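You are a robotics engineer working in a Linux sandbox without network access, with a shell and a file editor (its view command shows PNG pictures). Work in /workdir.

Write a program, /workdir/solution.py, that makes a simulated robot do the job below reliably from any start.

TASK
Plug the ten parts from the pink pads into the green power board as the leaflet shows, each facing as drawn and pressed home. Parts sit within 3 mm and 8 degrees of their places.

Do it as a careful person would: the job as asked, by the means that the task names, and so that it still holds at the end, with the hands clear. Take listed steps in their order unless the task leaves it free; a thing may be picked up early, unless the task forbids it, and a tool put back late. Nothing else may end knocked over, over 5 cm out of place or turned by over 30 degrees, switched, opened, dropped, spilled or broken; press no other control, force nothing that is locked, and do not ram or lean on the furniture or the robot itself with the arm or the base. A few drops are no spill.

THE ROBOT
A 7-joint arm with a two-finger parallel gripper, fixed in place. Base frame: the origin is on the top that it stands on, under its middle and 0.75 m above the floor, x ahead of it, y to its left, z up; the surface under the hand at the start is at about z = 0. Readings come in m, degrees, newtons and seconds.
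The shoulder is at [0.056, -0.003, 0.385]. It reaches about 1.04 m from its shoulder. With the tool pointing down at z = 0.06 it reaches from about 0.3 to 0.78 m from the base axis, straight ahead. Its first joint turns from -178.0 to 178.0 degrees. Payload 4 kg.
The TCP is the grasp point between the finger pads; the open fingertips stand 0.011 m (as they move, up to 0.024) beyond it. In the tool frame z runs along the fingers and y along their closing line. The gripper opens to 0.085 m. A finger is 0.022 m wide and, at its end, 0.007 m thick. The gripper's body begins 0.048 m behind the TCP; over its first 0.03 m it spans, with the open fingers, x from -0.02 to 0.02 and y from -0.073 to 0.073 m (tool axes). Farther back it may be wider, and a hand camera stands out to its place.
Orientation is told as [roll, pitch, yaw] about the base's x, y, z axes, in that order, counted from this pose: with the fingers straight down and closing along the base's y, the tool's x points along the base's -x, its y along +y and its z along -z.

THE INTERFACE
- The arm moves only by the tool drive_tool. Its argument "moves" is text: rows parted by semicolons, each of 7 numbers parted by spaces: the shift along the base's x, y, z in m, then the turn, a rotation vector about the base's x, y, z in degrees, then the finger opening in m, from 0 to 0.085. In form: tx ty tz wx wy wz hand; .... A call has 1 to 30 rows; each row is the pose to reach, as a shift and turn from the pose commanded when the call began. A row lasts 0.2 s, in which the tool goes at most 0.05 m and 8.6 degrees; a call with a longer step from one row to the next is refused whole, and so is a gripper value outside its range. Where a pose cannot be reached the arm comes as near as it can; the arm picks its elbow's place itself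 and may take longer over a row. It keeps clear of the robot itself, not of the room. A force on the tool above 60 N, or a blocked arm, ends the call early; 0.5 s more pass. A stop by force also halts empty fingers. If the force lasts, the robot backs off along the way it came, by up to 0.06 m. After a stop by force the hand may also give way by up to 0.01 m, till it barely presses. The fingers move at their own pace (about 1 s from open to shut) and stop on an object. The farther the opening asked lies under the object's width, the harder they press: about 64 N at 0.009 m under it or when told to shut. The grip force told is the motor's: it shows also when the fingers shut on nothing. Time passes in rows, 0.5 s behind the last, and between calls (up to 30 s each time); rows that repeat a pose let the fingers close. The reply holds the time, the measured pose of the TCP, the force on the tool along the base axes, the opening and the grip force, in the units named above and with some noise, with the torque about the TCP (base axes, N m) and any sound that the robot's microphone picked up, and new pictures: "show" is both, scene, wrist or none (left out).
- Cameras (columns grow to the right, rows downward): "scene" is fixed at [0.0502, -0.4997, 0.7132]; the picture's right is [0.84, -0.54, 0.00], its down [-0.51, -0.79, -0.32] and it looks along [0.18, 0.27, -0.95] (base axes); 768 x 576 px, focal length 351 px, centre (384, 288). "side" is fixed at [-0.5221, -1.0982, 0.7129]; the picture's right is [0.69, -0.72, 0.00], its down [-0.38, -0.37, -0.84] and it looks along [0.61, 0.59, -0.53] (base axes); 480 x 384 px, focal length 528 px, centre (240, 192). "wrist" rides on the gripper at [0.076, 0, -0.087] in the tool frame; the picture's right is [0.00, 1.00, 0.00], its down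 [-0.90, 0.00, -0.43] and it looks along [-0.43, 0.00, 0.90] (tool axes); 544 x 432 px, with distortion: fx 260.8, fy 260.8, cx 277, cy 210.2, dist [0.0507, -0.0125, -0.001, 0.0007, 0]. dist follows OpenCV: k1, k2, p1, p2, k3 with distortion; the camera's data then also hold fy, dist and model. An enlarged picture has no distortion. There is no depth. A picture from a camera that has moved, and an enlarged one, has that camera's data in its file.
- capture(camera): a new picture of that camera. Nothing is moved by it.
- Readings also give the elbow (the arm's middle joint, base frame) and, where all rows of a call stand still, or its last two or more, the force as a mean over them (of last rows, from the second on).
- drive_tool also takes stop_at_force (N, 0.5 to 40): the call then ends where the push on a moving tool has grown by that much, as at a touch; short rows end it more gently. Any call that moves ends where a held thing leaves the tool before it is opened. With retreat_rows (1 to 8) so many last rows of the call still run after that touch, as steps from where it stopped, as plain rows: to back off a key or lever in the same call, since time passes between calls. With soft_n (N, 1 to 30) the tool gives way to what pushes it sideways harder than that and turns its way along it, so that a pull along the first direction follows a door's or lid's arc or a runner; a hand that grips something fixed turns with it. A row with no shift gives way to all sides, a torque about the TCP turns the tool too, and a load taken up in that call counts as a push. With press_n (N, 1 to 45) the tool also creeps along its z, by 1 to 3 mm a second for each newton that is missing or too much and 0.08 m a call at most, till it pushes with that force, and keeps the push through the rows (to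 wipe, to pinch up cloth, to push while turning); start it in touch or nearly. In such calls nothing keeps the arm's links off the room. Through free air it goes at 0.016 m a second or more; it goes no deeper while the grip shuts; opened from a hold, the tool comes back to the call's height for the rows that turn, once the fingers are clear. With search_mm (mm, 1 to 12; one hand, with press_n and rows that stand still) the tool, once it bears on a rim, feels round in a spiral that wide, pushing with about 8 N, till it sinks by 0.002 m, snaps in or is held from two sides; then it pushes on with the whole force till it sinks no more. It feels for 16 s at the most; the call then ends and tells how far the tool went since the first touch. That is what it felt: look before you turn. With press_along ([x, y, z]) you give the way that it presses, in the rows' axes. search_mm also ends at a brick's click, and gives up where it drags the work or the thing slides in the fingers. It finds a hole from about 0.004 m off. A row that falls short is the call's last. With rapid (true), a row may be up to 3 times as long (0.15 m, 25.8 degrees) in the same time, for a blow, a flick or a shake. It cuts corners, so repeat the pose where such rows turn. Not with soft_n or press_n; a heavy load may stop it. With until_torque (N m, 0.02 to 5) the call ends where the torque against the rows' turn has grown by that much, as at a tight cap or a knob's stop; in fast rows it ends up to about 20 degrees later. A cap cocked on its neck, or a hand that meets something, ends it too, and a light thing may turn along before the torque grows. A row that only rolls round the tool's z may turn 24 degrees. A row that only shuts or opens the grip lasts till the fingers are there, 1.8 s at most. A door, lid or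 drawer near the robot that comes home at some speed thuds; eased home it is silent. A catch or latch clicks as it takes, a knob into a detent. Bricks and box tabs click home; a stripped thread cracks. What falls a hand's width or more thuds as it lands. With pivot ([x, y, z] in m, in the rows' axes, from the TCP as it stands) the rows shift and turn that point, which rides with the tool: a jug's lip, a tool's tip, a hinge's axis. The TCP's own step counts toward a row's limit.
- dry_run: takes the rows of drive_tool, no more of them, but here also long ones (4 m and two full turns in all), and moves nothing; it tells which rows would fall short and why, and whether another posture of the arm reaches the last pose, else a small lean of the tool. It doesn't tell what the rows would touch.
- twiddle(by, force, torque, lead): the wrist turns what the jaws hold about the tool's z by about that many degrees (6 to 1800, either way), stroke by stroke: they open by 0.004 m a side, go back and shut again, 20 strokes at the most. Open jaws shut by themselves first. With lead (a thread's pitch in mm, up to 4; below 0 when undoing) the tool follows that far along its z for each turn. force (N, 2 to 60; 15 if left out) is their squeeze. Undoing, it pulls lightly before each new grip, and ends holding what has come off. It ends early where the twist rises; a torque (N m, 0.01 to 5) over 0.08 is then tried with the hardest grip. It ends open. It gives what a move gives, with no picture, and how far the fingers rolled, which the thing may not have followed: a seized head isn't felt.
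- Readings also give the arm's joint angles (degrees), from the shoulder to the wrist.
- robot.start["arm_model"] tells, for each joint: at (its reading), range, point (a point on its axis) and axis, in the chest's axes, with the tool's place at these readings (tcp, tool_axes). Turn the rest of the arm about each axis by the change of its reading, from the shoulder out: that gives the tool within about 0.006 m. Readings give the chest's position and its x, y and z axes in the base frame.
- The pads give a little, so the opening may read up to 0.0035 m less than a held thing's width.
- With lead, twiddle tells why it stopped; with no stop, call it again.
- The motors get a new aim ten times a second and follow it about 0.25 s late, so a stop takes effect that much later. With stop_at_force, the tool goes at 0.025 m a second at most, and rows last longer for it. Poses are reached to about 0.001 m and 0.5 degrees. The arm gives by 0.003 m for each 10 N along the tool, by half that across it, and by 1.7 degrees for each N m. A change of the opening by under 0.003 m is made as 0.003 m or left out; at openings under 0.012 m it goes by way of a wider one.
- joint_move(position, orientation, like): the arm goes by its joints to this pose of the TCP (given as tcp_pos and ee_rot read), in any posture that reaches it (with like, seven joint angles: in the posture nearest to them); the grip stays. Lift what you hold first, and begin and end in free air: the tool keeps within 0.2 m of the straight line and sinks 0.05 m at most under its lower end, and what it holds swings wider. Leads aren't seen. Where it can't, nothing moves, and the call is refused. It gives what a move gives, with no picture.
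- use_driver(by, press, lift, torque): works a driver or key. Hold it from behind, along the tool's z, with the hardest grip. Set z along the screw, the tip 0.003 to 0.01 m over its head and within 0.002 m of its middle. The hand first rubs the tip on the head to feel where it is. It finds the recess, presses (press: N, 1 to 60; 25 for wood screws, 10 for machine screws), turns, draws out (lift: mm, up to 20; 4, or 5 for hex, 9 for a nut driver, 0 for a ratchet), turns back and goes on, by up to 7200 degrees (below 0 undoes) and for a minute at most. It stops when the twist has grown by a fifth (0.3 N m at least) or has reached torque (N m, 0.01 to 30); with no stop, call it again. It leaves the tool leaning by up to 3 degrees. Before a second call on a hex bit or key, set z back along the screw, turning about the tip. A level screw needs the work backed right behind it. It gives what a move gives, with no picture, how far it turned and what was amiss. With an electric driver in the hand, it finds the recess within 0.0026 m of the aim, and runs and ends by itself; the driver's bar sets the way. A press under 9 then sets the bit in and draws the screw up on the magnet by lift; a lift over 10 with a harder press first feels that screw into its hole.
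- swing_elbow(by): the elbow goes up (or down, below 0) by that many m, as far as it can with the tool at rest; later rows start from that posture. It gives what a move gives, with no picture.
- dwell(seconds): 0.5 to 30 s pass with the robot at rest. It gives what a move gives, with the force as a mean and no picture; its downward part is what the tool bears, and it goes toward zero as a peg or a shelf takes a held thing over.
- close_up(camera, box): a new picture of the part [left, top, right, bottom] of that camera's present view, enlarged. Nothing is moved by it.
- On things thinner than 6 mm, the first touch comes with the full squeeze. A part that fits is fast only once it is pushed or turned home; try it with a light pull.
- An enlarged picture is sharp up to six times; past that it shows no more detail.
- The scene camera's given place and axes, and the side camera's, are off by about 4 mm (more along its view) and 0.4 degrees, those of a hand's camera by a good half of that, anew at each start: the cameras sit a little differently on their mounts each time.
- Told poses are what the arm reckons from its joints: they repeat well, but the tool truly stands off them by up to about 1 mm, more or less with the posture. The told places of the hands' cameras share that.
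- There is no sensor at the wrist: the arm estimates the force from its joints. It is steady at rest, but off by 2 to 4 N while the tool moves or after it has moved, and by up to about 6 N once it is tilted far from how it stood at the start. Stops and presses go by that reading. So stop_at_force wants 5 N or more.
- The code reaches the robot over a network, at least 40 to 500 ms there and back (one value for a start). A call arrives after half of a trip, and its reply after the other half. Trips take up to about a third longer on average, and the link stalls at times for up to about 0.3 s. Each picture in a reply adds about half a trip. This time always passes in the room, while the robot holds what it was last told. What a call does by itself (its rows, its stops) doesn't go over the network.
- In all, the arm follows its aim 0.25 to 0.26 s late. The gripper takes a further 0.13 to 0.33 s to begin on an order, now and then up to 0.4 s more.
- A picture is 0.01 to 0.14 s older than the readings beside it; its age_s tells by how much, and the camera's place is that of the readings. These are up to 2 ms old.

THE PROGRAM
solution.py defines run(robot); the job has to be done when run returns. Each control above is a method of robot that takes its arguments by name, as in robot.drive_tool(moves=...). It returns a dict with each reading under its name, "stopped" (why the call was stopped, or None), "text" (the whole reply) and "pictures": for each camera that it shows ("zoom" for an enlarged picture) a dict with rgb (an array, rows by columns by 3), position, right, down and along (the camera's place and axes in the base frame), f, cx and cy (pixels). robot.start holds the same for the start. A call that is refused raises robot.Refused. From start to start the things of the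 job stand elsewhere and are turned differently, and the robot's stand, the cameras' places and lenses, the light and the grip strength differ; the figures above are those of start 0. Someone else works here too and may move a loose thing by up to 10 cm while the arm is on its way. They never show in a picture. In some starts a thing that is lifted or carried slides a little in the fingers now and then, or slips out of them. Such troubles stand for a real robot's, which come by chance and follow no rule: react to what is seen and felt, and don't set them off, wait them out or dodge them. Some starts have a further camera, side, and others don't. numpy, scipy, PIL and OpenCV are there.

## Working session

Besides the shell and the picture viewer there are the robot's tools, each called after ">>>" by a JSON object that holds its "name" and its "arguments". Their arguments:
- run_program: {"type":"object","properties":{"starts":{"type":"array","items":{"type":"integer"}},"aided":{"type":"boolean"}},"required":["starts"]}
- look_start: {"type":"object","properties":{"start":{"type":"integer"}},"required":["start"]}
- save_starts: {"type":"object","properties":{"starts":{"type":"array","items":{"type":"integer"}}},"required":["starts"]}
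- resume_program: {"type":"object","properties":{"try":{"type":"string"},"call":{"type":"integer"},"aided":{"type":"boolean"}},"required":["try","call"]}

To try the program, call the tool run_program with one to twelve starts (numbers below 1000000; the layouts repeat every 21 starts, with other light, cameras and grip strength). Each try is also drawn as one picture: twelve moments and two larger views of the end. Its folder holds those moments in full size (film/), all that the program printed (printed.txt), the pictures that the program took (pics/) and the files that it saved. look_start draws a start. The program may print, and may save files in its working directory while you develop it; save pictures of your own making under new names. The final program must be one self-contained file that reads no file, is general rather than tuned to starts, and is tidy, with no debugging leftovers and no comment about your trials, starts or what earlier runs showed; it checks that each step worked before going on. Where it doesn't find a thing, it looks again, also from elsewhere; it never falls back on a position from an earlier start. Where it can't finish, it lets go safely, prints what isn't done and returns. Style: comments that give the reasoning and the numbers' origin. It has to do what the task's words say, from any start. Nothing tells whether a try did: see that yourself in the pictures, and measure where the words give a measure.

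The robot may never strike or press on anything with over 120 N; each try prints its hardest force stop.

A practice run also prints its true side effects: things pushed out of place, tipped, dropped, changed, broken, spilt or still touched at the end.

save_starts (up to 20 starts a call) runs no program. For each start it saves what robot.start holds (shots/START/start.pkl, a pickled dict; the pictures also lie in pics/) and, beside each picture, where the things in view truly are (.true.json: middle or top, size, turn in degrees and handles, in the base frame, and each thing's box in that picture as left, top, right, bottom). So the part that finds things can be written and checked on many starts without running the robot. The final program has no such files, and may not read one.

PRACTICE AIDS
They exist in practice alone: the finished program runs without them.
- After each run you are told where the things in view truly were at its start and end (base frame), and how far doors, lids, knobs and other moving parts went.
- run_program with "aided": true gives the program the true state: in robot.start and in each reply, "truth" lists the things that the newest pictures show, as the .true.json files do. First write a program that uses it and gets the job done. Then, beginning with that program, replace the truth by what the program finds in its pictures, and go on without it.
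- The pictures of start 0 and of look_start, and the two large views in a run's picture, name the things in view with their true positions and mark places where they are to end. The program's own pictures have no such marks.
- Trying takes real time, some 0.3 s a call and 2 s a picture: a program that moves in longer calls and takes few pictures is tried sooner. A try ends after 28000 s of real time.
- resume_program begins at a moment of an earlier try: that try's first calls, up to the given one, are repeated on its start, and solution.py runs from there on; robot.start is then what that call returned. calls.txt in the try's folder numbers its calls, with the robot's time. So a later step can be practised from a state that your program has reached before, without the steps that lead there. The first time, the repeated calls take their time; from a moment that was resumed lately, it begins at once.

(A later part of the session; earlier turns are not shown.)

```bash
cd /workdir && cat src/f_sight.py src/g_plane.py src/h_bench.py
```

```text
# ----------------------------------------------------------------------------
# Finding a part's pose from its colours
# ----------------------------------------------------------------------------

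# Colours in a picture that is balanced so that the pads come out as PINK.
PINK, WOOD = (170, 120, 132), (150, 100, 45)
PAINTS = dict(black=(40, 41, 42), white=(220, 224, 223), yellow=(224, 204, 40), navy=(53, 100, 179),
              purple=(89, 52, 127), teal=(30, 94, 100), blue=(59, 131, 228), red=(201, 53, 48),
              green=(110, 209, 97), gold=(208, 170, 57), metal=(180, 186, 184))
BLACK, *SHINY = (list(PAINTS).index(name) for name in ("black", "gold", "metal"))
SURE = 2.0  # the most that one pixel may say for or against a colour (a log of odds)
BINS = (48, 48, 16)


def colour_bins(rgb):
    """Bin by the logs of red / green, blue / green and brightness: shade shifts only the last."""
    r, g, b = np.moveaxis(np.log(np.minimum(rgb, 300) + 12), -1, 0)  # the 12 calms the grain of dark pixels
    index = [(r - g + 1.2) / 3, (b - g + 1.6) / 3, (np.maximum(np.maximum(r, g), b) - 2.6) / 3.2]
    return np.ravel_multi_index([(v * n).astype(int) for v, n in zip(index, BINS)], BINS, mode="clip")


def density(rgb, blur):
    counts = np.bincount(colour_bins(rgb).ravel(), minlength=np.prod(BINS)).reshape(BINS)
    return gaussian_filter(counts / max(counts.sum(), 1), blur, mode="nearest").ravel()


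@functools.cache
def paint_densities():
    """How each paint may look: lit directly or by what the pads and the wood throw back, with gloss or glare."""
    def linear(colour):
        return (np.array(colour) / 255) ** 2.2

    where, direct, strength, glaring, sheen = np.random.default_rng(0).random((5, 30000, 1))
    bounce = 0.5 * np.where(where < 0.7, linear(PINK), linear(WOOD))
    light = (bounce + direct ** 0.7 * (1 - bounce)) * 0.45 * 3.7 ** strength
    gloss = np.where(glaring < 0.12, 0.5 * sheen ** 2, light * (0.007 + 0.032 * sheen))
    return np.array([density(255 * (linear(paint) * light + gloss) ** (1 / 2.2), (1, 1, 0.6)) for paint in PAINTS.values()])


@functools.cache
def paint_numbers(shape):
    """Each box's place in PAINTS, or one past the end for colours that tell nothing."""
    return np.array([list(PAINTS).index(b[2]) if b[2] in PAINTS else len(PAINTS) for b in shape.boxes])


class Evidence:
    """What each pixel of a view says for each paint, against the colours that surround the target.

    Pixels within `radius` of the target do not count as surroundings. Those that show one of the
    other shapes say nothing, unless it is a pad or the bare board, which no part resembles.
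    """

    def __init__(self, view, balance, target, radius=0, others=()):
        self.view, self.eye = view, view.T[:3, 3]
        depth = carry(inv(view.T), target)[2]
        self.scale = max(round(0.4 * view.f / depth), 1)  # pixels of about 0.4 mm are fine enough
        self.grain = self.scale * depth / view.f
        w, h = view.size // self.scale
        rgb = cv2.resize(view.rgb[:h * self.scale, :w * self.scale], (w, h), interpolation=cv2.INTER_AREA) * balance
        self.pixels = (np.dstack(np.meshgrid(np.arange(w), np.arange(h))) + 0.5) * self.scale - 0.5
        self.depth, self.taken, self.says = np.full((h, w), np.inf), np.zeros((h, w), bool), np.zeros((h, w))
        for shape, T in others:
            self.leave_out(shape, T)
        far = np.linalg.norm(self.pixels - view.project(target), axis=2) * depth / view.f > radius
        around = rgb[far & ~self.taken][::3]
        usual = density(np.concatenate([around * shade for shade in (1, 1, 0.7, 0.5, 0.35)]), (0.8, 0.8, 0.8))
        odds = (paint_densities() + 1e-5) / (usual + 0.03 * paint_densities().sum(0) + 4e-5)
        odds[SHINY] = 0.5 + 0.5 * odds[SHINY]  # these often mirror their surroundings
        # So do glossy black faces, dimly: no dark pixel (under about 80) speaks against black.
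        dark = np.arange(len(usual)) % BINS[2] <= 9
        odds[BLACK, dark] = np.maximum(odds[BLACK, dark], 1)
        table = np.c_[np.clip(np.log(odds), -SURE, SURE).T / SURE, np.zeros(len(usual))]
        self.says = np.float32(table)[colour_bins(rgb)]
        self.says[self.taken] = self.says[[0, -1]] = self.says[:, [0, -1]] = 0

    def leave_out(self, shape, T):
        cells, boxes, far = self.covered(shape, T)
        self.depth[cells] = far
        self.taken[cells] = np.array([b[2] not in ("pink", "board") for b in shape.boxes])[boxes]
        self.says[self.taken] = 0

    def covered(self, shape, T):
        """The cells in which a shape shows in front of the others, which of its boxes shows there, and how far."""
        corners = self.view.project(carry(T, shape.corners)) / self.scale
        (left, top), (right, bottom) = np.clip([corners.min(0), corners.max(0) + 2], 0, 1e4).astype(int)
        back, window = inv(T), np.s_[top:bottom, left:right]
        first, far = shape.hit(carry(back, self.eye), self.view.rays(self.pixels[window]) @ back[:3, :3].T)
        rows, columns = np.nonzero(far < self.depth[window])
        return (rows + top, columns + left), first[rows, columns], far[rows, columns]

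    def rate(self, shape, T):
        """How much of a shape's picture (mm2) has the right colours, less how much has wrong ones; and its area."""
        cells, boxes, _ = self.covered(shape, T)
        paints = paint_numbers(shape)[boxes]
        counts = np.where(np.isin(paints, SHINY), 0.3, paints < len(PAINTS)) * ~self.taken[cells]
        return np.array([self.says[(*cells, paints)].sum(), counts.sum()]) * self.grain ** 2

    def rate_many(self, shape, R, middles):
        """The first figure of rate, roughly, for many turns and places of the shape's middle."""
        ways, points, boxes, areas = shape.aspects
        aspect = (np.float32(np.einsum("nij,ni->nj", R, self.eye - middles)) @ ways.T).argmax(1)
        back = inv(self.view.T)
        c = points[aspect] @ np.float32(back[:3, :3] @ R).transpose(0, 2, 1) + np.float32(carry(back, middles))[:, None]
        h, w, n = self.says.shape
        column, row = (np.clip((c[..., k] / c[..., 2] * self.view.f + self.view.centre[k] + 0.5) / self.scale,
                               0, most - 1).astype(int) for k, most in enumerate((w, h)))
        said = self.says.ravel()[(row * w + column) * n + paint_numbers(shape)[boxes][aspect]]
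        return said.mean(1) * areas[aspect]

    def heat(self, kind, grid):
        """How much more of each of a kind's telling colours shows at each point of a level grid than around it."""
        cells = (self.view.project(grid) + 0.5) / self.scale - 0.5
        blur = 0.5 * kind.radius / (grid[0, 1, 0] - grid[0, 0, 0])
        shares = []
        for name in kind.tells:
            shown = sample(np.maximum(self.says[..., list(PAINTS).index(name)], 0) ** 2, cells)
            shares.append(cv2.GaussianBlur(shown, (0, 0), blur) - 1.5 * cv2.GaussianBlur(shown, (0, 0), 3 * blur))
        return np.prod(np.maximum(shares, 0), axis=0) ** (1 / len(shares))


def guesses(kind, evidence, T, spread, most=8):
    """Distinct likely poses near T, by hill climbing from many random ones.

    spread holds, as rows, the shifts (mm) and turns (radians) by which the pose may be off; turns
    of a radian or more mean that the part may lie any way up.
    """
    shape, chance = kind.shape, np.random.default_rng(0)
    tumbled = np.abs(spread[:, 3:]).max() >= 1

    def rated(R, p):
        return R, p, sum(e.rate_many(shape, R, p) for e in evidence)

    def shaken(R, p, mm, degrees):
        sizes = np.maximum(np.linalg.norm(spread[:, :3], axis=1) / mm, np.linalg.norm(spread[:, 3:], axis=1) / np.radians(degrees))
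        steps = chance.normal(size=(len(p), len(spread))) @ (spread / np.maximum(sizes, 1)[:, None])
        return rated(Rotation.from_rotvec(steps[:, 3:]).as_matrix() @ R, p + steps[:, :3])

    def climbed(R, p, score, rounds, mm, degrees):
        for _ in range(rounds):
            new = shaken(R, p, mm, degrees)
            better = new[2] > score
            R[better], p[better], score[better] = (values[better] for values in new)
        return R, p, score

    def best(R, p, score, count, degrees):
        order = np.argsort(-score)[:600]
        likeness = np.max([R[order].reshape(-1, 9) @ (R[order] @ S[:3, :3]).reshape(-1, 9).T for S in kind.turns], axis=0)
        order = order[~np.triu(likeness > 1 + 2 * np.cos(np.radians(degrees)) + 1e-6, 1).any(0)][:count]
        return R[order], p[order], score[order]

    R, p, score = shaken(T[:3, :3], np.tile(carry(T, shape.middle), (3000, 1)), 100, 360)
    if tumbled:
        # Once the place is roughly known, spend the guesses on the turn.
        p = np.median(p[np.argsort(-score)[:40]], axis=0) + chance.normal(0, 2, (8000, 3))
        found = climbed(*best(*rated(Rotation.random(len(p), chance).as_matrix(), p), 500, 0), 12, 1.2, 8)
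        found = best(*climbed(*best(*found, 120, 15), 20, 0.7, 5), 30, 25)
        # A boxy part looks much the same after quarter turns about its body, so try those of the best too.
        R, p, _ = best(*found, 6, 25)
        turned = R[:, None] @ Rotation.create_group("O").as_matrix()
        p = p[:, None] + (R[:, None] - turned) @ (kind.body - shape.middle)
        found = map(np.concatenate, zip(found, rated(turned.reshape(-1, 3, 3), p.reshape(-1, 3))))
    else:
        found = best(R, p, score, 100, 0)
    apart = 20 if tumbled else 5
    R, p, score = best(*climbed(*best(*climbed(*found, 25, 0.7, 5), 24, apart), 50, 0.3, 2.5), most, apart)
    return [pose(r, c - r @ shape.middle) for r, c, s in zip(R, p, score) if s >= score[0] - 0.3 * abs(score[0])]


class Sighting:
    """A pose fitted to the edges, with how well the colours match (-1 to 1) and the share of edges met."""

    def __init__(self, kind, evidence, T, others, prior=None):
        self.T, self.share = fit(kind.shape, T, [e.view for e in evidence], (2, 1.2, 0.6), prior, others)
        self.right, area = sum(e.rate(kind.shape, self.T) for e in evidence)
        self.match, self.prior = self.right / (area + 20), prior


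def likeliest(kind, evidence, starts, others, shakes=0):
    """The best of the fits from these (pose, prior) pairs; shaking it gets it out of near misses."""
    def merit(s):
        return 0.6 * s.right / most + s.share

    found = [Sighting(kind, evidence, T, others, prior) for T, prior in starts]
    most, chance = max(max(abs(s.right) for s in found), 1), np.random.default_rng(0)
    best = max(found, key=merit)
    for count in range(shakes):
        if count > 3 and best.share > 0.72:
            break
        size = (1 + count % 2) * np.array([0.4, 0.4, 0.4, 0.08, 0.08, 0.08])
        T = nudged(best.T @ shift(kind.body), chance.normal(0, size)) @ shift(-kind.body)
        best = max(best, Sighting(kind, evidence, T, others, best.prior), key=merit)
    return best


def anyhow(mm):
    return np.diag([mm, mm, mm, 3, 3, 3.0])


def trust(mm, degrees):
    """The inverse covariance of a pose that is good to so much along, and about, each axis."""
    return np.diag(1 / np.r_[np.broadcast_to(mm, 3), np.radians(np.broadcast_to(degrees, 3))] ** 2)


# ----------------------------------------------------------------------------
# Finding the big things roughly, by their hue in pictures laid flat onto the bench
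# ----------------------------------------------------------------------------

def level_grid(middle, half, step, z):
    ticks = np.arange(-(half // step), half // step + 1) * float(step)
    return np.dstack([*np.meshgrid(middle[0] + ticks, middle[1] + ticks), np.full((len(ticks),) * 2, z)])


def hues(views, grid):
    """Maps from 0 to 1 of what is pink in any view, and of what is unlike wood and pads in all of them.

    Glare and the hand whiten or hide the wood, but in another place in each view.
    """
    pink, grey = np.zeros(grid.shape[:2], np.float32), np.full(grid.shape[:2], np.nan, np.float32)
    for view in views:
        pixels = view.project(grid)
        r, g, b = np.moveaxis(np.log(sample(cv2.GaussianBlur(view.rgb, (0, 0), 0.8), pixels) + np.float32(12)), -1, 0)
        # log(r / g) and log(b / g) are about 0.32 and 0.09 on the pads, 0.39 and -0.57 on the wood.
        pink = np.maximum(pink, np.clip(np.min([r - g - 0.12, 0.7 - r + g, b - g + 0.2], axis=0) / 0.1, 0, 1))
        grey = np.fmin(grey, np.where(view.inside(pixels), np.clip((0.22 - r + g) / 0.15, 0, 1), np.nan))
    return pink, np.nan_to_num(grey, nan=0.5)


def peaks(heat, apart, count):
    """Rows and columns of the highest points of a map, some cells apart."""
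    heat, found = heat.copy(), []
    for _ in range(count):
        row, column = np.unravel_index(heat.argmax(), heat.shape)
        found.append((row, column))
        cv2.circle(heat, (int(column), int(row)), int(apart), -1.0, -1)
    return found


def beyond(points, size):
    """How far points lie outside a rectangle about the origin (below 0: inside)."""
    return (np.abs(points[..., :2]) - np.divide(size, 2)).max(-1)


def rectangles(hue, grid, size, count):
    """Likely poses of a rectangle that has the hue while its rim of 16 mm has not, with scores up to 1."""
    step = grid[0, 1, 0] - grid[0, 0, 0]
    offsets = level_grid((0, 0), np.hypot(*size) / 2 + 24, step, 0)
    yaws, scores = np.arange(0, 180, np.degrees(2 * step / max(size))), []
    for yaw in yaws:
        out = beyond(offsets @ turn(EZ, yaw), size)
        inner, band, rim = (np.float32(part / part.sum()) for part in (out < 0, np.abs(out + 12) < 12, np.abs(out - 8) < 8))
        scores.append(cv2.filter2D(hue, -1, (inner + band) / 2 - rim, borderType=cv2.BORDER_REPLICATE))
    best, way = np.max(scores, axis=0), np.argmax(scores, axis=0)
    return [(pose(turn(EZ, yaws[way[cell]]), grid[cell] * [1, 1, 0]), best[cell])
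            for cell in peaks(best, 0.8 * min(size) / step, count)]


# ----------------------------------------------------------------------------
# What is where on the bench
# ----------------------------------------------------------------------------

BENCH = solids(((-2000, 2000), (-2000, 2000), (-50, 0)))
PLATFORM = solids(((-92, 115), (-140, 300), (0, 103)))  # that the arm stands on
STAND = (420, 185, 270)  # the space that the leaflet and its stand take
# The board with the space under its PCB, and its two capacitors.
BOARD_SOLIDS = np.concatenate([BOARD.solids, solids(
    (span(0, 200), span(0, 124), (-PCB_TOP, 0)), (span(-90, 8), span(0, 8), (0, 9)), (span(-30, 8), span(1, 8), (0, 9)))])
# Tools lie beside the row of pads and board, the taller the farther out: (distance, height).
CLUTTER = solids(*[((-1500, 1500), (side * out, side * 1500), (0, height)) for side in (1, -1)
                   for out, height in ((115, 32), (230, 95), (330, 200), (500, 1000))])
LEVEL = trust((100, 100, 0.5), (0.15, 0.15, 100))  # for things that stand flat on the bench


class Part:
    """One of the ten parts: its pose, if known, and whether it is home in its socket."""

    def __init__(self, socket):
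        self.socket, self.kind, self.name = socket, socket.kind, f"{socket.kind.name} ({socket.label})"
        self.T, self.home = None, False
        self.mistaken = []  # places where something only looked like it from afar


class Bench:
    def __init__(self, arm):
        self.arm, self.parts = arm, [Part(socket) for socket in SOCKETS]
        self.board, self.pads, self.row, self.balance = None, [], None, np.ones(3)
        # Until the leaflet is found, the hand stays above its height everywhere.
        self.clutter, self.stand = solids(), solids(((-2000, 2000), (-2000, 2000), (0, STAND[2])))
        self.calibrated = False

    def placed_parts(self, but):
        poses = ((p, self.board @ p.socket.home if p.home else p.T) for p in self.parts if p is not but)
        return [(part.kind, T) for part, T in poses if T is not None]

    def shapes(self, but=None):
        return ([(pad.shape, T) for pad, T in self.pads] + [(BOARD, self.board)] * (self.board is not None)
                + [(kind.shape, T) for kind, T in self.placed_parts(but)])

    def things(self, but=None):
        """The solids of all that has been measured. What the fingers need not come near is grown by 1.5 mm."""
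        shunned = np.concatenate([PLATFORM, self.stand] + [placed(T, kind.solids) for kind, T in self.placed_parts(but)])
        shunned[:, 4] += 1.5
        board = [] if self.board is None else [placed(self.board, BOARD_SOLIDS)]
        return np.concatenate([BENCH, shunned, *board] + [placed(T, pad.shape.solids) for pad, T in self.pads])

    def obstacles(self, but=None):
        return np.concatenate([self.things(but), self.clutter])

    def views(self, target, distance, width, count, but=None, load=solids()):
        views = []
        for _ in range(count):
            self.arm.face(target, distance, self.obstacles(), [v.T[:3, 3] for v in views], self.things(but), load)
            views.append(self.arm.look(target, width))
        return views

    def survey(self):
        """Find the leaflet, the board, the pads and the parts on and around them."""
        if self.row is None:
            self.find_row()
        # Looking down on both ends and on the middle of the row shows the leaflet wherever it is in the way.
        views = []
        for along in (-300, -80, 80, 300):
            try:
                views += self.views(carry(self.row, (along, 0, 0)), 500, 1000, 1)
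            except Mishap:
                continue
        grid = level_grid(self.row[:3, 3], 800, 4, 3)
        pink, grey = hues(views, grid)
        pads = [T for T, score in rectangles(pink, grid, (152, 152), 2) if score > 0.4]
        grey[beyond(grid - PLATFORM[0, 3], 2 * PLATFORM[0, 4, :2] + 60) < 0] = 0
        stands = [T for T, score in rectangles(grey, grid, STAND[:2], 3) if score > 0.4
                  and min((np.linalg.norm(T[:2, 3] - pad[:2, 3]) for pad in pads), default=0) < 480]
        if len(pads) < 2 or not stands:
            raise Mishap("the pads and the leaflet are not all in sight")
        self.stand = placed(stands[0], solids((span(0, STAND[0] + 8), span(0, STAND[1] + 30), (0, STAND[2]))))
        self.board, self.pads = None, []
        for part in self.parts:
            part.T = None
        self.find_board(views)
        self.spot([view for T in pads for view in self.find_pad(T)])

    def find_row(self):
        """Find the two pads roughly: with the cameras as they stand, then from other places."""
        robot, grid = self.arm.robot, level_grid((0, 0), 900, 6, PAD_TOP)
        views = [View(picture) for picture in robot.start["pictures"].values()]
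        start = heading(self.arm.T[:3, 3])
        for swing in (0, 35, -35, 70, -70, 105, -105, 140, -140):
            (a, _), (b, score) = rectangles(hues(views, grid)[0], grid, (155, 155), 2)
            if score > 0.5:
                self.row = pose(turn(EZ, heading(b[:3, 3] - a[:3, 3])), (a[:3, 3] + b[:3, 3]) / 2)
                self.clutter = placed(self.row, CLUTTER)
                return
            views += self.views(turn(EZ, start + swing) @ (450 * EX), 480, 1000, 1)
            views.append(View(robot.capture(camera="scene")["pictures"]["scene"]))
        raise Mishap("the pads are not in sight")

    def find_board(self, overviews, load=solids()):
        grid = level_grid(self.row[:3, 3], 360, 3, PCB_TOP - 4)
        candidates = rectangles(hues(overviews, grid)[1], grid, (212, 134), 4)
        for rough, _ in sorted(candidates, key=lambda c: np.linalg.norm(c[0][:3, 3] - self.row[:3, 3]) / 1000 - c[1]):
            rough = shift(PCB_TOP * EZ) @ rough
            views = self.views(rough[:3, 3], 270, 290, 2, load=load)
            starts = [rough @ pose(turn(EZ, half + yaw), (0, aside, 0))
                      for half in (0, 180) for yaw, aside in ((0, 0), (3, 0), (-3, 0), (0, 6), (0, -6))]
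            T, share = max((fit(BOARD, T, views[:1], (8, 5, 3, 1.5), (T, LEVEL / 25)) for T in starts), key=lambda f: f[1])
            if share > 0.4:
                self.board = T
                return self.measure_board(views, load)
        raise Mishap("the board is not in sight")

    def measure_board(self, views, load):
        """Fit the board; the first time also find how the camera sits, since all views must agree on it."""
        arm = self.arm
        while len(views) < 5 and not self.calibrated:
            arm.face(self.board[:3, 3], 260, self.obstacles(), [v.T[:3, 3] for v in views], self.things(), load)
            views.append(arm.look(self.board[:3, 3], 270))
        seen = [inv(view.T) @ fit(BOARD, self.board, [view], (6, 4, 2.5, 1.2, 0.6))[0] for view in views]
        level = pose(turn(EZ, heading(self.board[:3, 0])), (*self.board[:2, 3], PCB_TOP))
        # A mount is off by about 2.5 mm and 0.25 degrees; one view is good to 0.3 mm and 0.17 degrees.
        loose = np.repeat([2.5, 0.004], 3) * (0.01 if self.calibrated else 1)

        def unknowns(x):
            return nudged(np.eye(4), x[:6]), nudged(level, np.r_[x[6:8], 0, 0, 0, x[8]])

        def errors(x):
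            mount, board = unknowns(x)
            return np.concatenate([x[:6] / loose] + [difference(view.T @ mount @ T, board) / np.repeat([0.3, 0.003], 3)
                                                     for view, T in zip(views, seen)])

        mount, self.board = unknowns(least_squares(errors, np.zeros(9), loss="soft_l1", f_scale=2).x)
        arm.camera, self.calibrated = arm.camera @ mount, True

    def find_pad(self, rough):
        views = self.views(rough[:3, 3] + 10 * EZ, 300, 320, 2)
        inner = carry(rough, level_grid((0, 0), 55, 3, PAD_TOP))
        self.balance = PINK / np.median([sample(view.rgb, view.project(inner)) for view in views], axis=(0, 1, 2))
        evidence = [Evidence(view, self.balance, rough[:3, 3], 0, self.shapes()) for view in views]
        options = []
        for pad, yaw in itertools.product(PADS, (0, 90, 180, 270)):
            T = rough @ pose(turn(EZ, yaw))
            T, share = fit(pad.shape, T, views, (10, 6, 3, 1.5), (T, LEVEL))
            # Empty seats tell by their edges which pad it is and how it lies, the others by the parts on them.
            ratings = [sum(e.rate(kind.shape, T @ seat) for e in evidence) for kind, seat in pad.seats]
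            options.append((share + 0.15 * sum(max(right / (area + 20), 0) for right, area in ratings), pad, T))
        self.pads.append(max(options, key=lambda option: option[0])[1:])
        return views

    def seated(self, kind, near, within):
        """Starts for a fit: the part standing either way round in each of its seats near a point."""
        seats = [T @ seat for pad, T in self.pads for other, seat in pad.seats if other is kind]
        poses = [T @ pose(turn(EZ, yaw)) for T in seats for yaw in (0, 180) if np.linalg.norm(T[:2, 3] - near[:2]) < within]
        return [(T, (T, trust(0.8, 2))) for T in poses]

    def spot(self, views):
        """Look for all missing parts in wide views: in their seats, and wherever their colours gather."""
        middles = [view.on_level(view.size / 2, 13) for view in views]
        grid = level_grid(np.mean(middles, axis=0), 200 + np.ptp(middles, axis=0).max() / 2, 2, 13)
        evidence = [Evidence(view, self.balance, middle, 0, self.shapes()) for view, middle in zip(views, middles)]
        for part in self.parts:
            if part.home or part.T is not None:
                continue
            kind, others = part.kind, self.shapes()
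            heat = sum(e.heat(kind, grid) for e in evidence)
            places = [grid[cell] for cell in peaks(heat, kind.radius * 0.6, 5) if heat[cell] > 0.2 * heat.max()]
            trials = [(T[:3, 3], [(T, prior)]) for T, prior in self.seated(kind, grid[0, 0], np.inf)]
            candidates = []
            for place, starts in trials + [(place, None) for place in places]:
                near = [e for e in evidence if e.view.inside(e.view.project(place))]
                if not near or any(np.linalg.norm(place[:2] - other[:2]) < 20 for other in part.mistaken):
                    continue
                starts = starts or [(T, None) for T in guesses(kind, near, shift(place - kind.shape.middle), anyhow(7), 4)]
                found = likeliest(kind, near, starts, others, 2)
                # This is a lenient test; the close look that follows is the strict one.
                if found.share > 0.2 and found.right > 40 and self.rests(kind, found.T):
                    candidates.append((0.5 * min(found.match, 0.6) + found.share, found.T))
                    if candidates[-1][0] > 0.9:
                        break
            if candidates:
                part.T = max(candidates, key=lambda candidate: candidate[0])[1]
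                for e in evidence:
                    e.leave_out(kind.shape, part.T)

    def rests(self, kind, T):
        """Whether a part in this pose neither floats nor sinks into anything but a seat or a socket."""
        body = placed(T, kind.solids)
        things = self.things()
        return clearance(body, things)[0] < 3 and clearance(body[:-1], things)[0] > -4

    def inspect(self, part):
        """Measure a part from close by; tells whether it still is where it was last seen."""
        kind, middle = part.kind, carry(part.T, part.kind.shape.middle)
        views, others = self.views(middle, 190, 3 * kind.radius, 2, but=part), self.shapes(part)
        evidence = [Evidence(view, self.balance, middle, kind.radius + 3, others) for view in views]
        starts = [(T, None) for T in [part.T, *guesses(kind, evidence, part.T, anyhow(4))]]
        found = likeliest(kind, evidence, starts + self.seated(kind, middle, 12), others, 24)
        part.T = found.T if found.match > 0.1 and found.share > 0.55 else None
        return part.T is not None

    def locate(self, part, last=None):
        """Make sure of a part's pose: where it was, else around there, else all over the work place."""
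        if part.T is not None:
            last = carry(part.T, part.kind.shape.middle)
            if self.inspect(part):
                return
        lookouts = [] if last is None else [last * [1, 1, 0]]
        lookouts += [None] + [carry(self.row, (along, aside, 0)) for aside in (0, 130, -130) for along in (0, 210, -210)]
        for target in lookouts:
            if target is None:
                self.survey()
            else:
                try:
                    self.spot(self.views(target + 10 * EZ, 300, 340, 2))
                except Mishap:
                    continue
            if part.T is not None:
                place = carry(part.T, part.kind.shape.middle)
                if self.inspect(part):
                    return
                part.mistaken.append(place)
        raise Lost(f"the {part.name} is nowhere in sight")
```

```bash
cd /workdir && cat src/i_plan.py src/j_job.py; cat dev/hook.py dev/r1.py dev/res.py dev/v.py
```

```text
# ----------------------------------------------------------------------------
# Choosing a grasp that suits both the place where a part is and the place where it goes
# ----------------------------------------------------------------------------

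HOVER = 35.0  # the tool stops this far over a grasp, and looks, before it goes down
MARGIN = 0.7  # the least gap beside the fingers: about what the tool misses its place by
STEEPEST = 63.0  # degrees that the tool may lean before the gripper's body meets the bench


class Grasp:
    """The tool's pose G in the part's axes; bite is how deep the gripped faces lie inside the pads' outline."""

    def __init__(self, G, width, bite):
        self.G, self.width, self.bite, self.opening = G, width, bite, width + 8
        self.closing = max(width - 9, 0)  # the full squeeze
        self.solids = np.concatenate([hand(width)[:6], hand(self.opening)])


def way_out(tool):
    """The steepest way up that keeps the open fingers on both sides of the part."""
    return unit(EZ - tool[:3, 1] * tool[2, 1])


def finger_places(kind, axis, block, R):
    """For a turn R of the tool about a block: the places for the TCP, with their bites and costs."""
    middle, half, width = block.mean(1), np.ptp(block, axis=1) / 2, np.ptp(block[axis])
    face = np.array(list(itertools.product(*[np.linspace(-h, h, 9) if k != axis else [0] for k, h in enumerate(half)])))
    x, _, z = (face @ R).T
    aside, depth = (grid.reshape(-1, 1) for grid in np.meshgrid(np.arange(-12, 13, 2), np.arange(z.min() + 2, z.max() + 6, 0.3)))
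    inside = np.minimum(11 - np.abs(x - aside), depth - z)  # a pad is 22 mm wide
    bite, touched = inside.max(1), np.clip(inside, 0, 1)
    # A push that passes beside the touched patch turns the part in the fingers.
    beside = (middle + touched @ face / (touched.sum(1, keepdims=True) + 1e-9))[:, :2] * (np.arange(2) != axis)
    cost = 10 / np.clip(bite, 0.1, 6) + (beside ** 2).sum(1) / 16 + 0.6 * (1 - touched.mean(1)) + 0.02 * np.abs(aside[:, 0])
    places = middle + aside * R[:, 0] + (depth - fingertip(width)) * R[:, 2]
    free = clearance(placed(pose(R), hand(width + 2.4)), kind.solids, places) > MARGIN
    return [values[(bite >= 1.8) & free] for values in (places, bite, cost)]


def hover_posture(bench, tool, near=None):
    """A posture over the tool's pose from which the arm can go straight down to it, or None."""
    joints = bench.arm.joints
    q = joints.posture(tool, near)
    if q is None or clearance(joints.bulk(q, solids()), bench.obstacles())[0] < 10:
        return None
    return joints.follow(q, shift(HOVER * way_out(tool)) @ tool)


def choose_grasp(bench, part, start, goals):
    """The best (cost, grasp, goal) for taking a part from the pose start to one of the goals, or None."""
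    kind, things, families = part.kind, bench.things(part), []
    for (axis, block, cost), side, pitch, goal in itertools.product(kind.holds, (1, -1), range(0, 360, 5), goals):
        y = side * np.eye(3)[axis]
        z = turn(y, pitch) @ (EY if axis == 2 else EZ)
        R = np.array([np.cross(y, z), y, z]).T
        tools = [T @ pose(R, block.mean(1) - 20 * z) for T in (start, goal)]
        leans = np.array([slant(-tool[:3, 2]) for tool in tools])
        if leans.max() < STEEPEST:
            # The pins and the socket are seen best from about 30 degrees aside.
            glance = slant(tools[1][:3, :3] @ (CAMERA[:3, 3] - 24 * EZ))
            cost += (leans ** 2).sum() / 45 ** 2 + ((glance - 30) / 45) ** 2
            families.append((cost + 0.5 * sum(bench.arm.joints.best(tool)[1] for tool in tools), axis, block, R, goal))
    best = None
    for base, axis, block, R, goal in sorted(families, key=lambda family: family[0]):
        if base + 10 / 6 > (1e3 if best is None else best[0]):
            break
        width = np.ptp(block[axis])
        places, bites, costs = finger_places(kind, axis, block, R)
        sweep = Grasp(None, width, 0).solids
        for T in (start, goal):
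            if len(places):
                there, shifts = placed(T @ pose(R), sweep), places @ T[:3, :3].T
                gaps = np.minimum(clearance(there, things, shifts, 3), clearance(there[12:], bench.clutter, shifts, 3))
                costs = costs + 0.12 * (3 - gaps) ** 2
                places, bites, costs = (values[gaps > MARGIN] for values in (places, bites, costs))
        if len(places) and (best is None or base + costs.min() < best[0]):
            grasp = Grasp(pose(R, places[costs.argmin()]), width, bites[costs.argmin()])
            if all(clearance(placed(tool, sweep), things, np.outer(range(3, 36, 4), way_out(tool))).min() > MARGIN
                   and hover_posture(bench, tool) is not None for tool in (start @ grasp.G, goal @ grasp.G)):
                best = base + costs.min(), grasp, goal
    return best


@functools.cache
def resting_poses(kind):
    """The ways in which a part lies steadily on a level top at the origin, the most upright first."""
    corners, found = kind.shape.corners, []
    for plane in np.unique(ConvexHull(corners).equations.round(5), axis=0):
        down = plane[:3]
        R = turn(np.cross(down, -EZ) + 1e-6 * EX, slant(-down))
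        T = pose(R, -(R @ kind.body) * [1, 1, 0] - plane[3] * EZ)
        points = carry(T, corners)
        footing = ConvexHull(points[points[:, 2] < 0.05, :2], qhull_options="QJ")
        if -footing.equations[:, 2].max() > 0.25 * carry(T, kind.body)[2]:  # it takes a tilt of 14 degrees to tip it
            found.append(T)
    return sorted(found, key=lambda T: -T[2, 2])


def free_places(bench, part, rest):
    """Poses, on the pads between their seats, in which a part can be put down."""
    things = bench.things(part)
    for (x, y), (_, pad) in itertools.product(((0, 20), (-46, -52), (46, -52), (0, 50), (0, -12)), bench.pads):
        poses = [pad @ pose(turn(EZ, yaw), (x, y, PAD_TOP)) @ rest for yaw in range(0, 360, 45)]
        yield from (T for T in poses if clearance(placed(shift(4 * EZ) @ T, part.kind.solids), things)[0] > 3.5)


def plan(bench, part):
    """A grasp for the part and where to take it: to its socket, else to where it is better to grasp."""
    def plugging(T):
        return choose_grasp(bench, part, T, [bench.board @ part.socket.home @ S for S in part.kind.turns])

    direct = plugging(part.T)
    if direct is not None:
        return *direct[1:], True
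    fallback = None
    for rest in resting_poses(part.kind):
        for place in itertools.islice(free_places(bench, part, rest), 32):
            first = choose_grasp(bench, part, part.T, [place])
            if first is not None:
                fallback = fallback or first
                if plugging(place) is not None:
                    return *first[1:], False
    if fallback is None:
        raise Mishap(f"the fingers find no room at the {part.name}")
    return *fallback[1:], False


# ----------------------------------------------------------------------------
# The job
# ----------------------------------------------------------------------------

TOUCH = 7.0  # N; the force reading is off by up to 4 N while the tool moves
HARDEST = 48.0  # N; push fits take 45 at the most, and the robot stops by itself at 60
STIFFNESS = 2.5  # N for each mm that the tool is sent into something hard


def along_axes(R, info):
    """An inverse covariance that is given in the axes R, in the outer axes."""
    both = np.kron(np.eye(2), R[:3, :3])
    return both @ info @ both.T


class Job:
    """held is the pose, in the tool's axes, of the part that the fingers have in the grasp."""

    def __init__(self, robot):
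        self.arm = Arm(robot)
        self.bench = Bench(self.arm)
        self.part = self.grasp = self.held = None

    def load(self):
        return solids() if self.held is None else placed(self.held, self.part.kind.solids)

    def in_view(self):
        """The shapes that hide things from the hand camera: the fingers and what they hold."""
        fingers = Shape([box(*spans, "black") for spans in finger_spans(self.arm.gap)], pitch=10)
        return [(fingers, self.arm.T)] + ([] if self.held is None else [(self.part.kind.shape, self.arm.T @ self.held)])

    def hover(self, tool):
        q = hover_posture(self.bench, tool, self.arm.q)
        if q is None:
            raise Mishap("the place is out of reach")
        self.arm.travel(q, self.bench.obstacles(), self.load())

    def lower(self, way, pace=1.0):
        """Move on slowly by that vector; tells whether nothing was touched."""
        return self.arm.glide(shift(way) @ self.arm.aim, pace, stop_at_force=TOUCH)

    def rise(self, way):
        """Start slowly, since pins may still be in their holes."""
        self.arm.glide(shift(10 * unit(way)) @ self.arm.T, 3)
        self.arm.glide(shift(way - 10 * unit(way)) @ self.arm.aim, 10)

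    def let_go(self):
        self.arm.grip(self.grasp.opening)
        self.held = None
        self.rise(HOVER * way_out(self.arm.T))

    def pick(self, grasp):
        arm, part, kind = self.arm, self.part, self.part.kind
        arm.grip(grasp.opening)
        self.hover(part.T @ grasp.G)
        # A last look shows that the part is still there, and takes out this posture's own error.
        view = arm.look(carry(part.T, kind.shape.middle), 3 * kind.radius)
        T, share = fit(kind.shape, part.T, [view], (1.5, 1, 0.6), (part.T, trust((0.5, 0.5, 0.2), 1)),
                       self.bench.shapes(part) + self.in_view())
        if share < 0.4:
            raise Mishap(f"the {part.name} is not where it was")
        tool, out = T @ grasp.G, way_out(T @ grasp.G)
        reached = arm.glide(shift(18 * out) @ tool, 5, stop_at_force=TOUCH)
        if reached:
            arm.settle(shift(18 * out) @ tool)
            reached = self.lower(-18 * out, 1.5) or (arm.T[:3, 3] - tool[:3, 3]) @ out < 1.2
        if not reached:
            self.rise(HOVER * out)
            raise Mishap(f"the fingers met something over the {part.name}")
        if not arm.stopped:
            arm.settle(tool)
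        arm.grip(grasp.closing)
        # The fingers centre the part and square it to their faces; only the rest of their miss remains.
        miss = difference(inv(tool) @ arm.T, np.eye(4)) * [1, 0, 1, 0, 1, 0]
        self.grasp, self.held, part.T = grasp, inv(grasp.G @ nudged(np.eye(4), miss)), None
        if not self.holding():
            self.let_go()
            raise Mishap(f"the fingers did not close on the {part.name} as they should")
        self.draw_out()

    def draw_out(self):
        """Lift the part. Pins that lean in a seat jam there and take the light pad along."""
        arm, bench, T = self.arm, self.bench, self.arm.T @ self.held
        under = [index for index, (pad, where) in enumerate(bench.pads) for _, seat in pad.seats
                 if np.linalg.norm((where @ seat - T)[:3, 3]) < 8 and slant(T[:3, 2]) < 12]
        if not under:
            return self.rise((HOVER + 10) * EZ)
        (pad, where), pins = bench.pads[under[0]], carry(T, -3 * EZ)
        upright = turn(np.cross(T[:3, 2], EZ), slant(T[:3, 2]))
        start, aside = arm.T, np.cross(where[:3, 3] - pins, EZ)
        for lean in (0, 2, -2, 4, -4):
            arm.glide(shift(pins) @ pose(turn(aside, lean) @ upright) @ shift(-pins) @ start, 2)
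            arm.glide(shift(15 * EZ) @ arm.aim, 1.5)
            view = arm.look(pins, 220)
            now, _ = max((fit(pad.shape, S, [view], (4, 2, 1), (S, trust(3, 3)), self.in_view())
                          for S in (where, shift(12 * EZ) @ where)), key=lambda found: found[1])
            if carry(now @ inv(where), pins)[2] - pins[2] < 5:
                return self.rise((HOVER - 5) * EZ)
        arm.glide(start, 2)
        self.let_go()
        raise Mishap(f"the {self.part.name} sticks in its seat")

    def holding(self):
        """The pads give by up to 3.5 mm."""
        return self.arm.squeeze > 5 and max(self.grasp.width - 3.8, 1) < self.arm.gap < self.grasp.width + 1.5

    def watch_part(self):
        """Measure how the part sits in the fingers now."""
        arm, kind = self.arm, self.part.kind
        if not self.holding():
            raise Slipped(f"the {self.part.name} is no longer in the fingers")
        T, fingers = arm.T @ self.held, self.in_view()[:1]
        middle = carry(T, kind.shape.middle)
        view = arm.look(middle, 3 * kind.radius + 10)
        evidence = [Evidence(view, self.bench.balance, middle, kind.radius + 5, fingers)]
        # Between flat pads a part can only slide in their plane and turn about their closing line.
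        def tried(S, mm, degrees):
            return Sighting(kind, evidence, S, fingers, (S, along_axes(arm.T, trust((mm, 0.3, mm), (1, degrees, 1)))))

        def merit(found):
            step = difference(found.T @ shift(kind.body), T @ shift(kind.body))
            return found.share + 0.3 * found.match - 0.01 * np.linalg.norm(step[:3]) - 0.3 * np.linalg.norm(step[3:])

        x, y, z = arm.T[:3, :3].T
        slides = np.array([np.r_[3 * x, 0, 0, 0], np.r_[3 * z, 0, 0, 0], np.r_[0, 0, 0, 0.1 * y]])
        starts = [shift(out * z + aside * x) @ T for out in (-2, 2, 4, 6) for aside in (-2, 0, 2)]
        slid = max((tried(S, 2, 6) for S in starts + guesses(kind, evidence, T, slides, 4)), key=merit)
        found = tried(T, 0.4, 2)
        if merit(slid) > merit(found) + 0.03:
            found = slid
        if found.share < 0.35:
            raise Mishap(f"the {self.part.name} does not show in the fingers as it should")
        self.held = inv(arm.T) @ found.T

    def watch_board(self):
        """Measure the board around the socket from where the hand is; it is loose and may have moved."""
        bench = self.bench
        view = self.arm.look(carry(bench.board, self.part.socket.home[:3, 3]), 190)
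        level = pose(turn(EZ, heading(bench.board[:3, 0])), (*bench.board[:2, 3], PCB_TOP))
        others = self.in_view() + [(kind.shape, T) for kind, T in bench.placed_parts(None)]
        for reaches in ((2, 1.2, 0.6), (8, 5, 3, 1.5, 0.6)):
            T, share = fit(BOARD, level, [view], reaches, (level, LEVEL), others)
            if share > 0.35:
                bench.board = T
                return
        raise Moved("the board is not where it was")

    def height(self):
        """How far the held part is above home."""
        return carry(inv(self.bench.board @ self.part.socket.home), (self.arm.T @ self.held)[:3, 3])[2]

    def push(self, rim, home):
        """Push down in steps of 6 N until the part snaps in; rim and home are the tool's heights there.

        Pins that have found their holes give way from the first newtons on; on the rim they do not.
        """
        arm = self.arm
        arm.snapped = False
        arm.glide(shift((rim - 3 - arm.T[2, 3]) * EZ) @ arm.aim, 1.2)
        while not arm.snapped and not arm.stopped and arm.T[2, 3] > home - 1.5:
            force = STIFFNESS * (arm.T[2, 3] - arm.aim[2, 3])
            if force > (HARDEST if arm.T[2, 3] < rim - 1 else 0.5 * HARDEST):
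                break
            arm.glide(shift(-2.4 * EZ) @ arm.aim, 1.2)
        arm.glide(shift((arm.T[2, 3] - arm.aim[2, 3]) * EZ) @ arm.aim, 3)

    def insert(self, facing):
        """Bring the held part's pins into the socket and push it home."""
        arm, bench, kind = self.arm, self.bench, self.part.kind

        def tool(height=0.0):
            return shift(height * EZ) @ bench.board @ self.part.socket.home @ facing @ inv(self.held)

        self.watch_part()
        self.hover(tool())
        self.watch_board()
        self.watch_part()
        over = kind.plug_length + 2.5
        arm.glide(tool(over + 5), 6)
        # One camera tells least well how far things are, so after a miss try nearer and farther.
        for offset in (0, 0, 1, -1, 2, -2):
            self.watch_board()
            self.watch_part()
            if clearance(placed(tool(), hand(self.grasp.width)), bench.things())[0] < -0.5:
                raise Mishap(f"the {self.part.name} has slid too far in the fingers")
            sight = unit((arm.T[:3, :3] @ (CAMERA[:3, 3] - 24 * EZ)) * [1, 1, 0])
            arm.settle(shift(offset * sight) @ tool(over))
            self.push(tool(kind.plug_length)[2, 3], tool()[2, 3])
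            if arm.snapped or self.height() < 1:
                return self.let_go()
            arm.glide(shift((over + 3 - self.height()) * EZ) @ arm.T, 2)
        raise Mishap(f"the pins of the {self.part.name} do not find the socket")

    def press(self):
        """Press a part that stands in its socket home with the closed fingertips."""
        arm, bench, part = self.arm, self.bench, self.part
        options = []
        for yaw in (90, 270, 0, 180):  # the seam between the fingers had better cross the part's long top edges
            R = turn(EZ, yaw) @ TOOL_DOWN
            G = part.socket.home @ pose(R, part.kind.crown + fingertip(0) * EZ)
            if clearance(placed(bench.board @ G, hand(0)), bench.things(part))[0] > MARGIN:
                options.append((arm.joints.best(bench.board @ G, arm.q)[1] + 2 * (yaw % 180 == 0), G))
        if not options:
            raise Mishap(f"the fingers find no room on the {part.name}")
        G = min(options, key=lambda option: option[0])[1]
        arm.grip(0)
        self.hover(bench.board @ G)
        self.watch_board()
        arm.settle(shift(12 * EZ) @ bench.board @ G)
        self.lower(-12 * EZ)
        self.push(arm.T[2, 3], (bench.board @ G)[2, 3])
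        self.rise(HOVER * EZ)

    def put_down(self, place):
        arm = self.arm
        self.watch_part()
        self.hover(place @ inv(self.held))
        self.watch_part()
        arm.settle(shift(8 * EZ) @ place @ inv(self.held))
        self.lower(-9 * EZ)
        self.part.T = arm.T @ self.held
        self.let_go()

    def plug_in(self, part):
        """One try at a part, from wherever it is."""
        bench, self.part = self.bench, part
        direct = False
        while not direct:
            bench.locate(part)
            grasp, goal, direct = plan(bench, part)
            facing = inv(bench.board @ part.socket.home) @ goal
            self.pick(grasp)
            if not direct:
                self.put_down(goal)
        self.insert(facing)
        part.T = bench.board @ part.socket.home
        if not self.arm.snapped:
            self.press()
        part.home = self.arm.snapped




import pickle,time,traceback
LOG=[]; PICS=[]
def say(*a):
    LOG.append('[%d] '%CALLS[0]+' '.join(str(x) for x in a))
CALLS=[0]
def r(v,n=1): return str(np.round(v,n).tolist()).replace(' ','')
class Spy:
    def __init__(s,robot): s._r=robot
    def __getattr__(s,k):
        v=getattr(s._r,k)
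        if k in('start','Refused'): return v
        def call(**kw):
            try: out=v(**kw)
            except s._r.Refused as e:
                say('REFUSED',k,e); raise
            CALLS[0]+=1; return out
        return call
def _wrap(cls,name,after):
    f=getattr(cls,name)
    def g(self,*a,**k):
        try: out=f(self,*a,**k)
        except Mishap as e:
            say('!!',name,type(e).__name__,e); raise
        after(self,out,*a,**k); return out
    setattr(cls,name,g)
_fit=fit; LAST=[]
def fit(*a,**k):
    o=_fit(*a,**k); LAST[:]=[o]; return o
_lk=likeliest; LL=[]
def likeliest(*a,**k):
    o=_lk(*a,**k); LL[:]=[o]; return o
_plan=plan
def plan(b,p):
    g,goal,direct=o=_plan(b,p); a,c=p.T@g.G,goal@g.G
    say('PLAN %s at %s tilt%.0f %s w%.1f bite%.1f ax%d lean %.0f/%.0f cam%s tip %s'%(p.name,r(p.T[:3,3]),slant(p.T[:3,2]),'dir' if direct else 'TWO',g.width,g.bite,np.abs(g.G[:3,1]).argmax(),slant(-a[:3,2]),slant(-c[:3,2]),'up' if c[2,0]>0 else 'dn',r(carry(g.G,fingertip(g.width)*EZ))))
    return o
def keep(tag,items):
    v=PICS[-1]; v['tag']=tag; v['items']=items
def _look(s,v,t,w):
    PICS.append(dict(jpg=cv2.imencode('.jpg',v.rgb,[1,95])[1],f=v.f,c=v.centre,T=v.T,tool=s.T,gap=s.gap,call=CALLS[0],tag='',items=[]))
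_wrap(Arm,'look',_look)
def _glide(s,o,T,*a,**k):
    if k or (a and a[0]<2): say('   glide z%.1f aim%.1f'%(s.T[2,3],T[2,3]),'xy',r(s.T[:2,3]-T[:2,3]),'F',r(s.force,0),'gap%.1f'%s.gap,'SNAP'*s.snapped,(s.stopped or '')[:12])
_wrap(Arm,'glide',_glide)
_wrap(Arm,'grip',lambda s,o,w: say('   grip %.1f -> %.1f %.0fN F'%(w,s.gap,s.squeeze),r(s.force)))
_wrap(Arm,'travel',lambda *a,**k: None)
def _ins(s,o,p):
    f=LL[0]; say('inspect',p.name,o,'%.2f/%.2f'%(f.match,f.share),r(f.T[:3,3]))
    for v in PICS[-2:]: v['tag']='insp'; v['items']=[(p.kind.name,f.T)]
_wrap(Bench,'inspect',_ins)
_wrap(Bench,'spot',lambda s,o,v: say('spot missing',[p.name for p in s.parts if p.T is None and not p.home]))
_wrap(Bench,'find_board',lambda s,o,*a,**k: say('board',r(s.board[:3,3]),r(heading(s.board[:3,0]))))
def _wp(s,o):
    d=difference(s.held,inv(s.grasp.G)); T=s.arm.T@s.held; sh=_fit(s.part.kind.shape,T,[View(dict(rgb=cv2.imdecode(PICS[-1]['jpg'],1),f=PICS[-1]['f'],cx=PICS[-1]['c'][0]+.5,cy=PICS[-1]['c'][1]+.5,right=EX,down=EY,along=EZ,position=EX),PICS[-1]['T'])],(.6,),(T,trust(.01,.01)),s.in_view()[:1])[1]
    say('  held',r(d[:3]),r(np.degrees(d[3:])),'%.2f'%sh,'grip %.1f %.0fN'%(s.arm.gap,s.arm.squeeze)); keep('held',[(s.part.kind.name,T)]); PICS[-1]['G']=s.grasp.G
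_wrap(Job,'watch_part',_wp)
PB=[np.eye(4)]
def _wb(s,o):
    T=s.bench.board; h=s.part.socket.home[:3,3]; say('  board',r(carry(T,h)-carry(PB[0],h)),'%.2f'%LAST[0][1]); PB[0]=T; keep('board',[('board',T)])
_wrap(Job,'watch_board',_wb)
_lower=Job.lower
def lower(s,*a,**k):
    o=_lower(s,*a,**k)
    if s.held is not None: say('   height %.1f'%s.height())
    return o
Job.lower=lower
_wrap(Job,'push',lambda s,o,m,d: say('  pushed rim %.1f home %.1f'%(m,d),'height %.1f'%s.height() if s.held is not None else '',s.arm.snapped))
for n in('pick','draw_out','insert','press','put_down'): _wrap(Job,n,lambda s,o,*a,n=n: say(n,'done'))
def dump(job):
    open('log.txt','w').write('\n'.join(LOG)+'\n'); b=job.bench
    pickle.dump(dict(P=PICS,row=b.row,board=b.board,pads=[(PADS.index(p),T) for p,T in b.pads],stand=b.stand,parts=[(p.T,p.home) for p in b.parts],cam=job.arm.camera,bal=b.balance),open('log.pkl','wb'))
def run(robot):
    job=Job(Spy(robot)); t=time.time()
    try:
        job.bench.survey(); PB[0]=job.bench.board
        for p in job.bench.parts:
            for k in range(2):
              try: job.plug_in(p); break
              except Mishap as e:
                say('MISHAP',e); print(p.name,e)
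                if job.held is not None: job.let_go()
    except Exception: print(traceback.format_exc()[-600:])
    dump(job); print([int(p.home) for p in job.bench.parts],round(time.time()-t))
def resumed(robot,s,opening):
    st=pickle.load(open(f'/workdir/shots/{s}/start.pkl','rb'))
    class R: pass
    rr=R(); rr.start=st; arm=Arm(rr); arm.robot=robot; arm.note(robot.start); arm.aim=arm.T; arm.opening=opening
    return arm
def resumed_job(robot,run,opening):
    s=int(run.split('start')[1]); D=pickle.load(open(f'/workdir/runs/{run}/log.pkl','rb'))
    job=Job.__new__(Job); job.arm=arm=resumed(Spy(robot),s%21,opening); arm.camera=D['cam']; job.bench=b=Bench(arm); job.part=job.grasp=job.held=None
    b.board=D['board']; b.pads=[(PADS[i],T) for i,T in D['pads']]; b.stand=D['stand']; b.row=D['row']; b.balance=D['bal']; b.clutter=placed(b.row,CLUTTER); b.calibrated=True
    for p,(T,h) in zip(b.parts,D['parts']): p.T,p.home=T,h
    PB[0]=b.board
    return job
# v.py run call... : show pictures (with overlay) taken at these calls; call suffix r = raw
exec(open('/workdir/dev/data.py').read())
K={k.name:k.shape for k in KIND.values()}; K['board']=BOARD
def view_of(p): return View(dict(rgb=cv2.imdecode(p['jpg'],1),f=p['f'],cx=p['c'][0]+.5,cy=p['c'][1]+.5,right=EX,down=EY,along=EZ,position=EX),p['T'])
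if __name__=='__main__':
    d=glob.glob('/workdir/runs/%s*'%sys.argv[1])[0]; D=pickle.load(open(d+'/log.pkl','rb')); ims=[]
    for a in sys.argv[2:]:
        c=int(a.rstrip('r')); p=min(D['P'],key=lambda p:abs(p['call']-c)); v=view_of(p); im=v.rgb.copy()
        if not a.endswith('r'):
            for n,T in p['items']: draw(v,K[n],T,img=im)
        ims.append(im)
    mont(ims,'pics/m1.png',2 if len(ims)<5 else 3)
```

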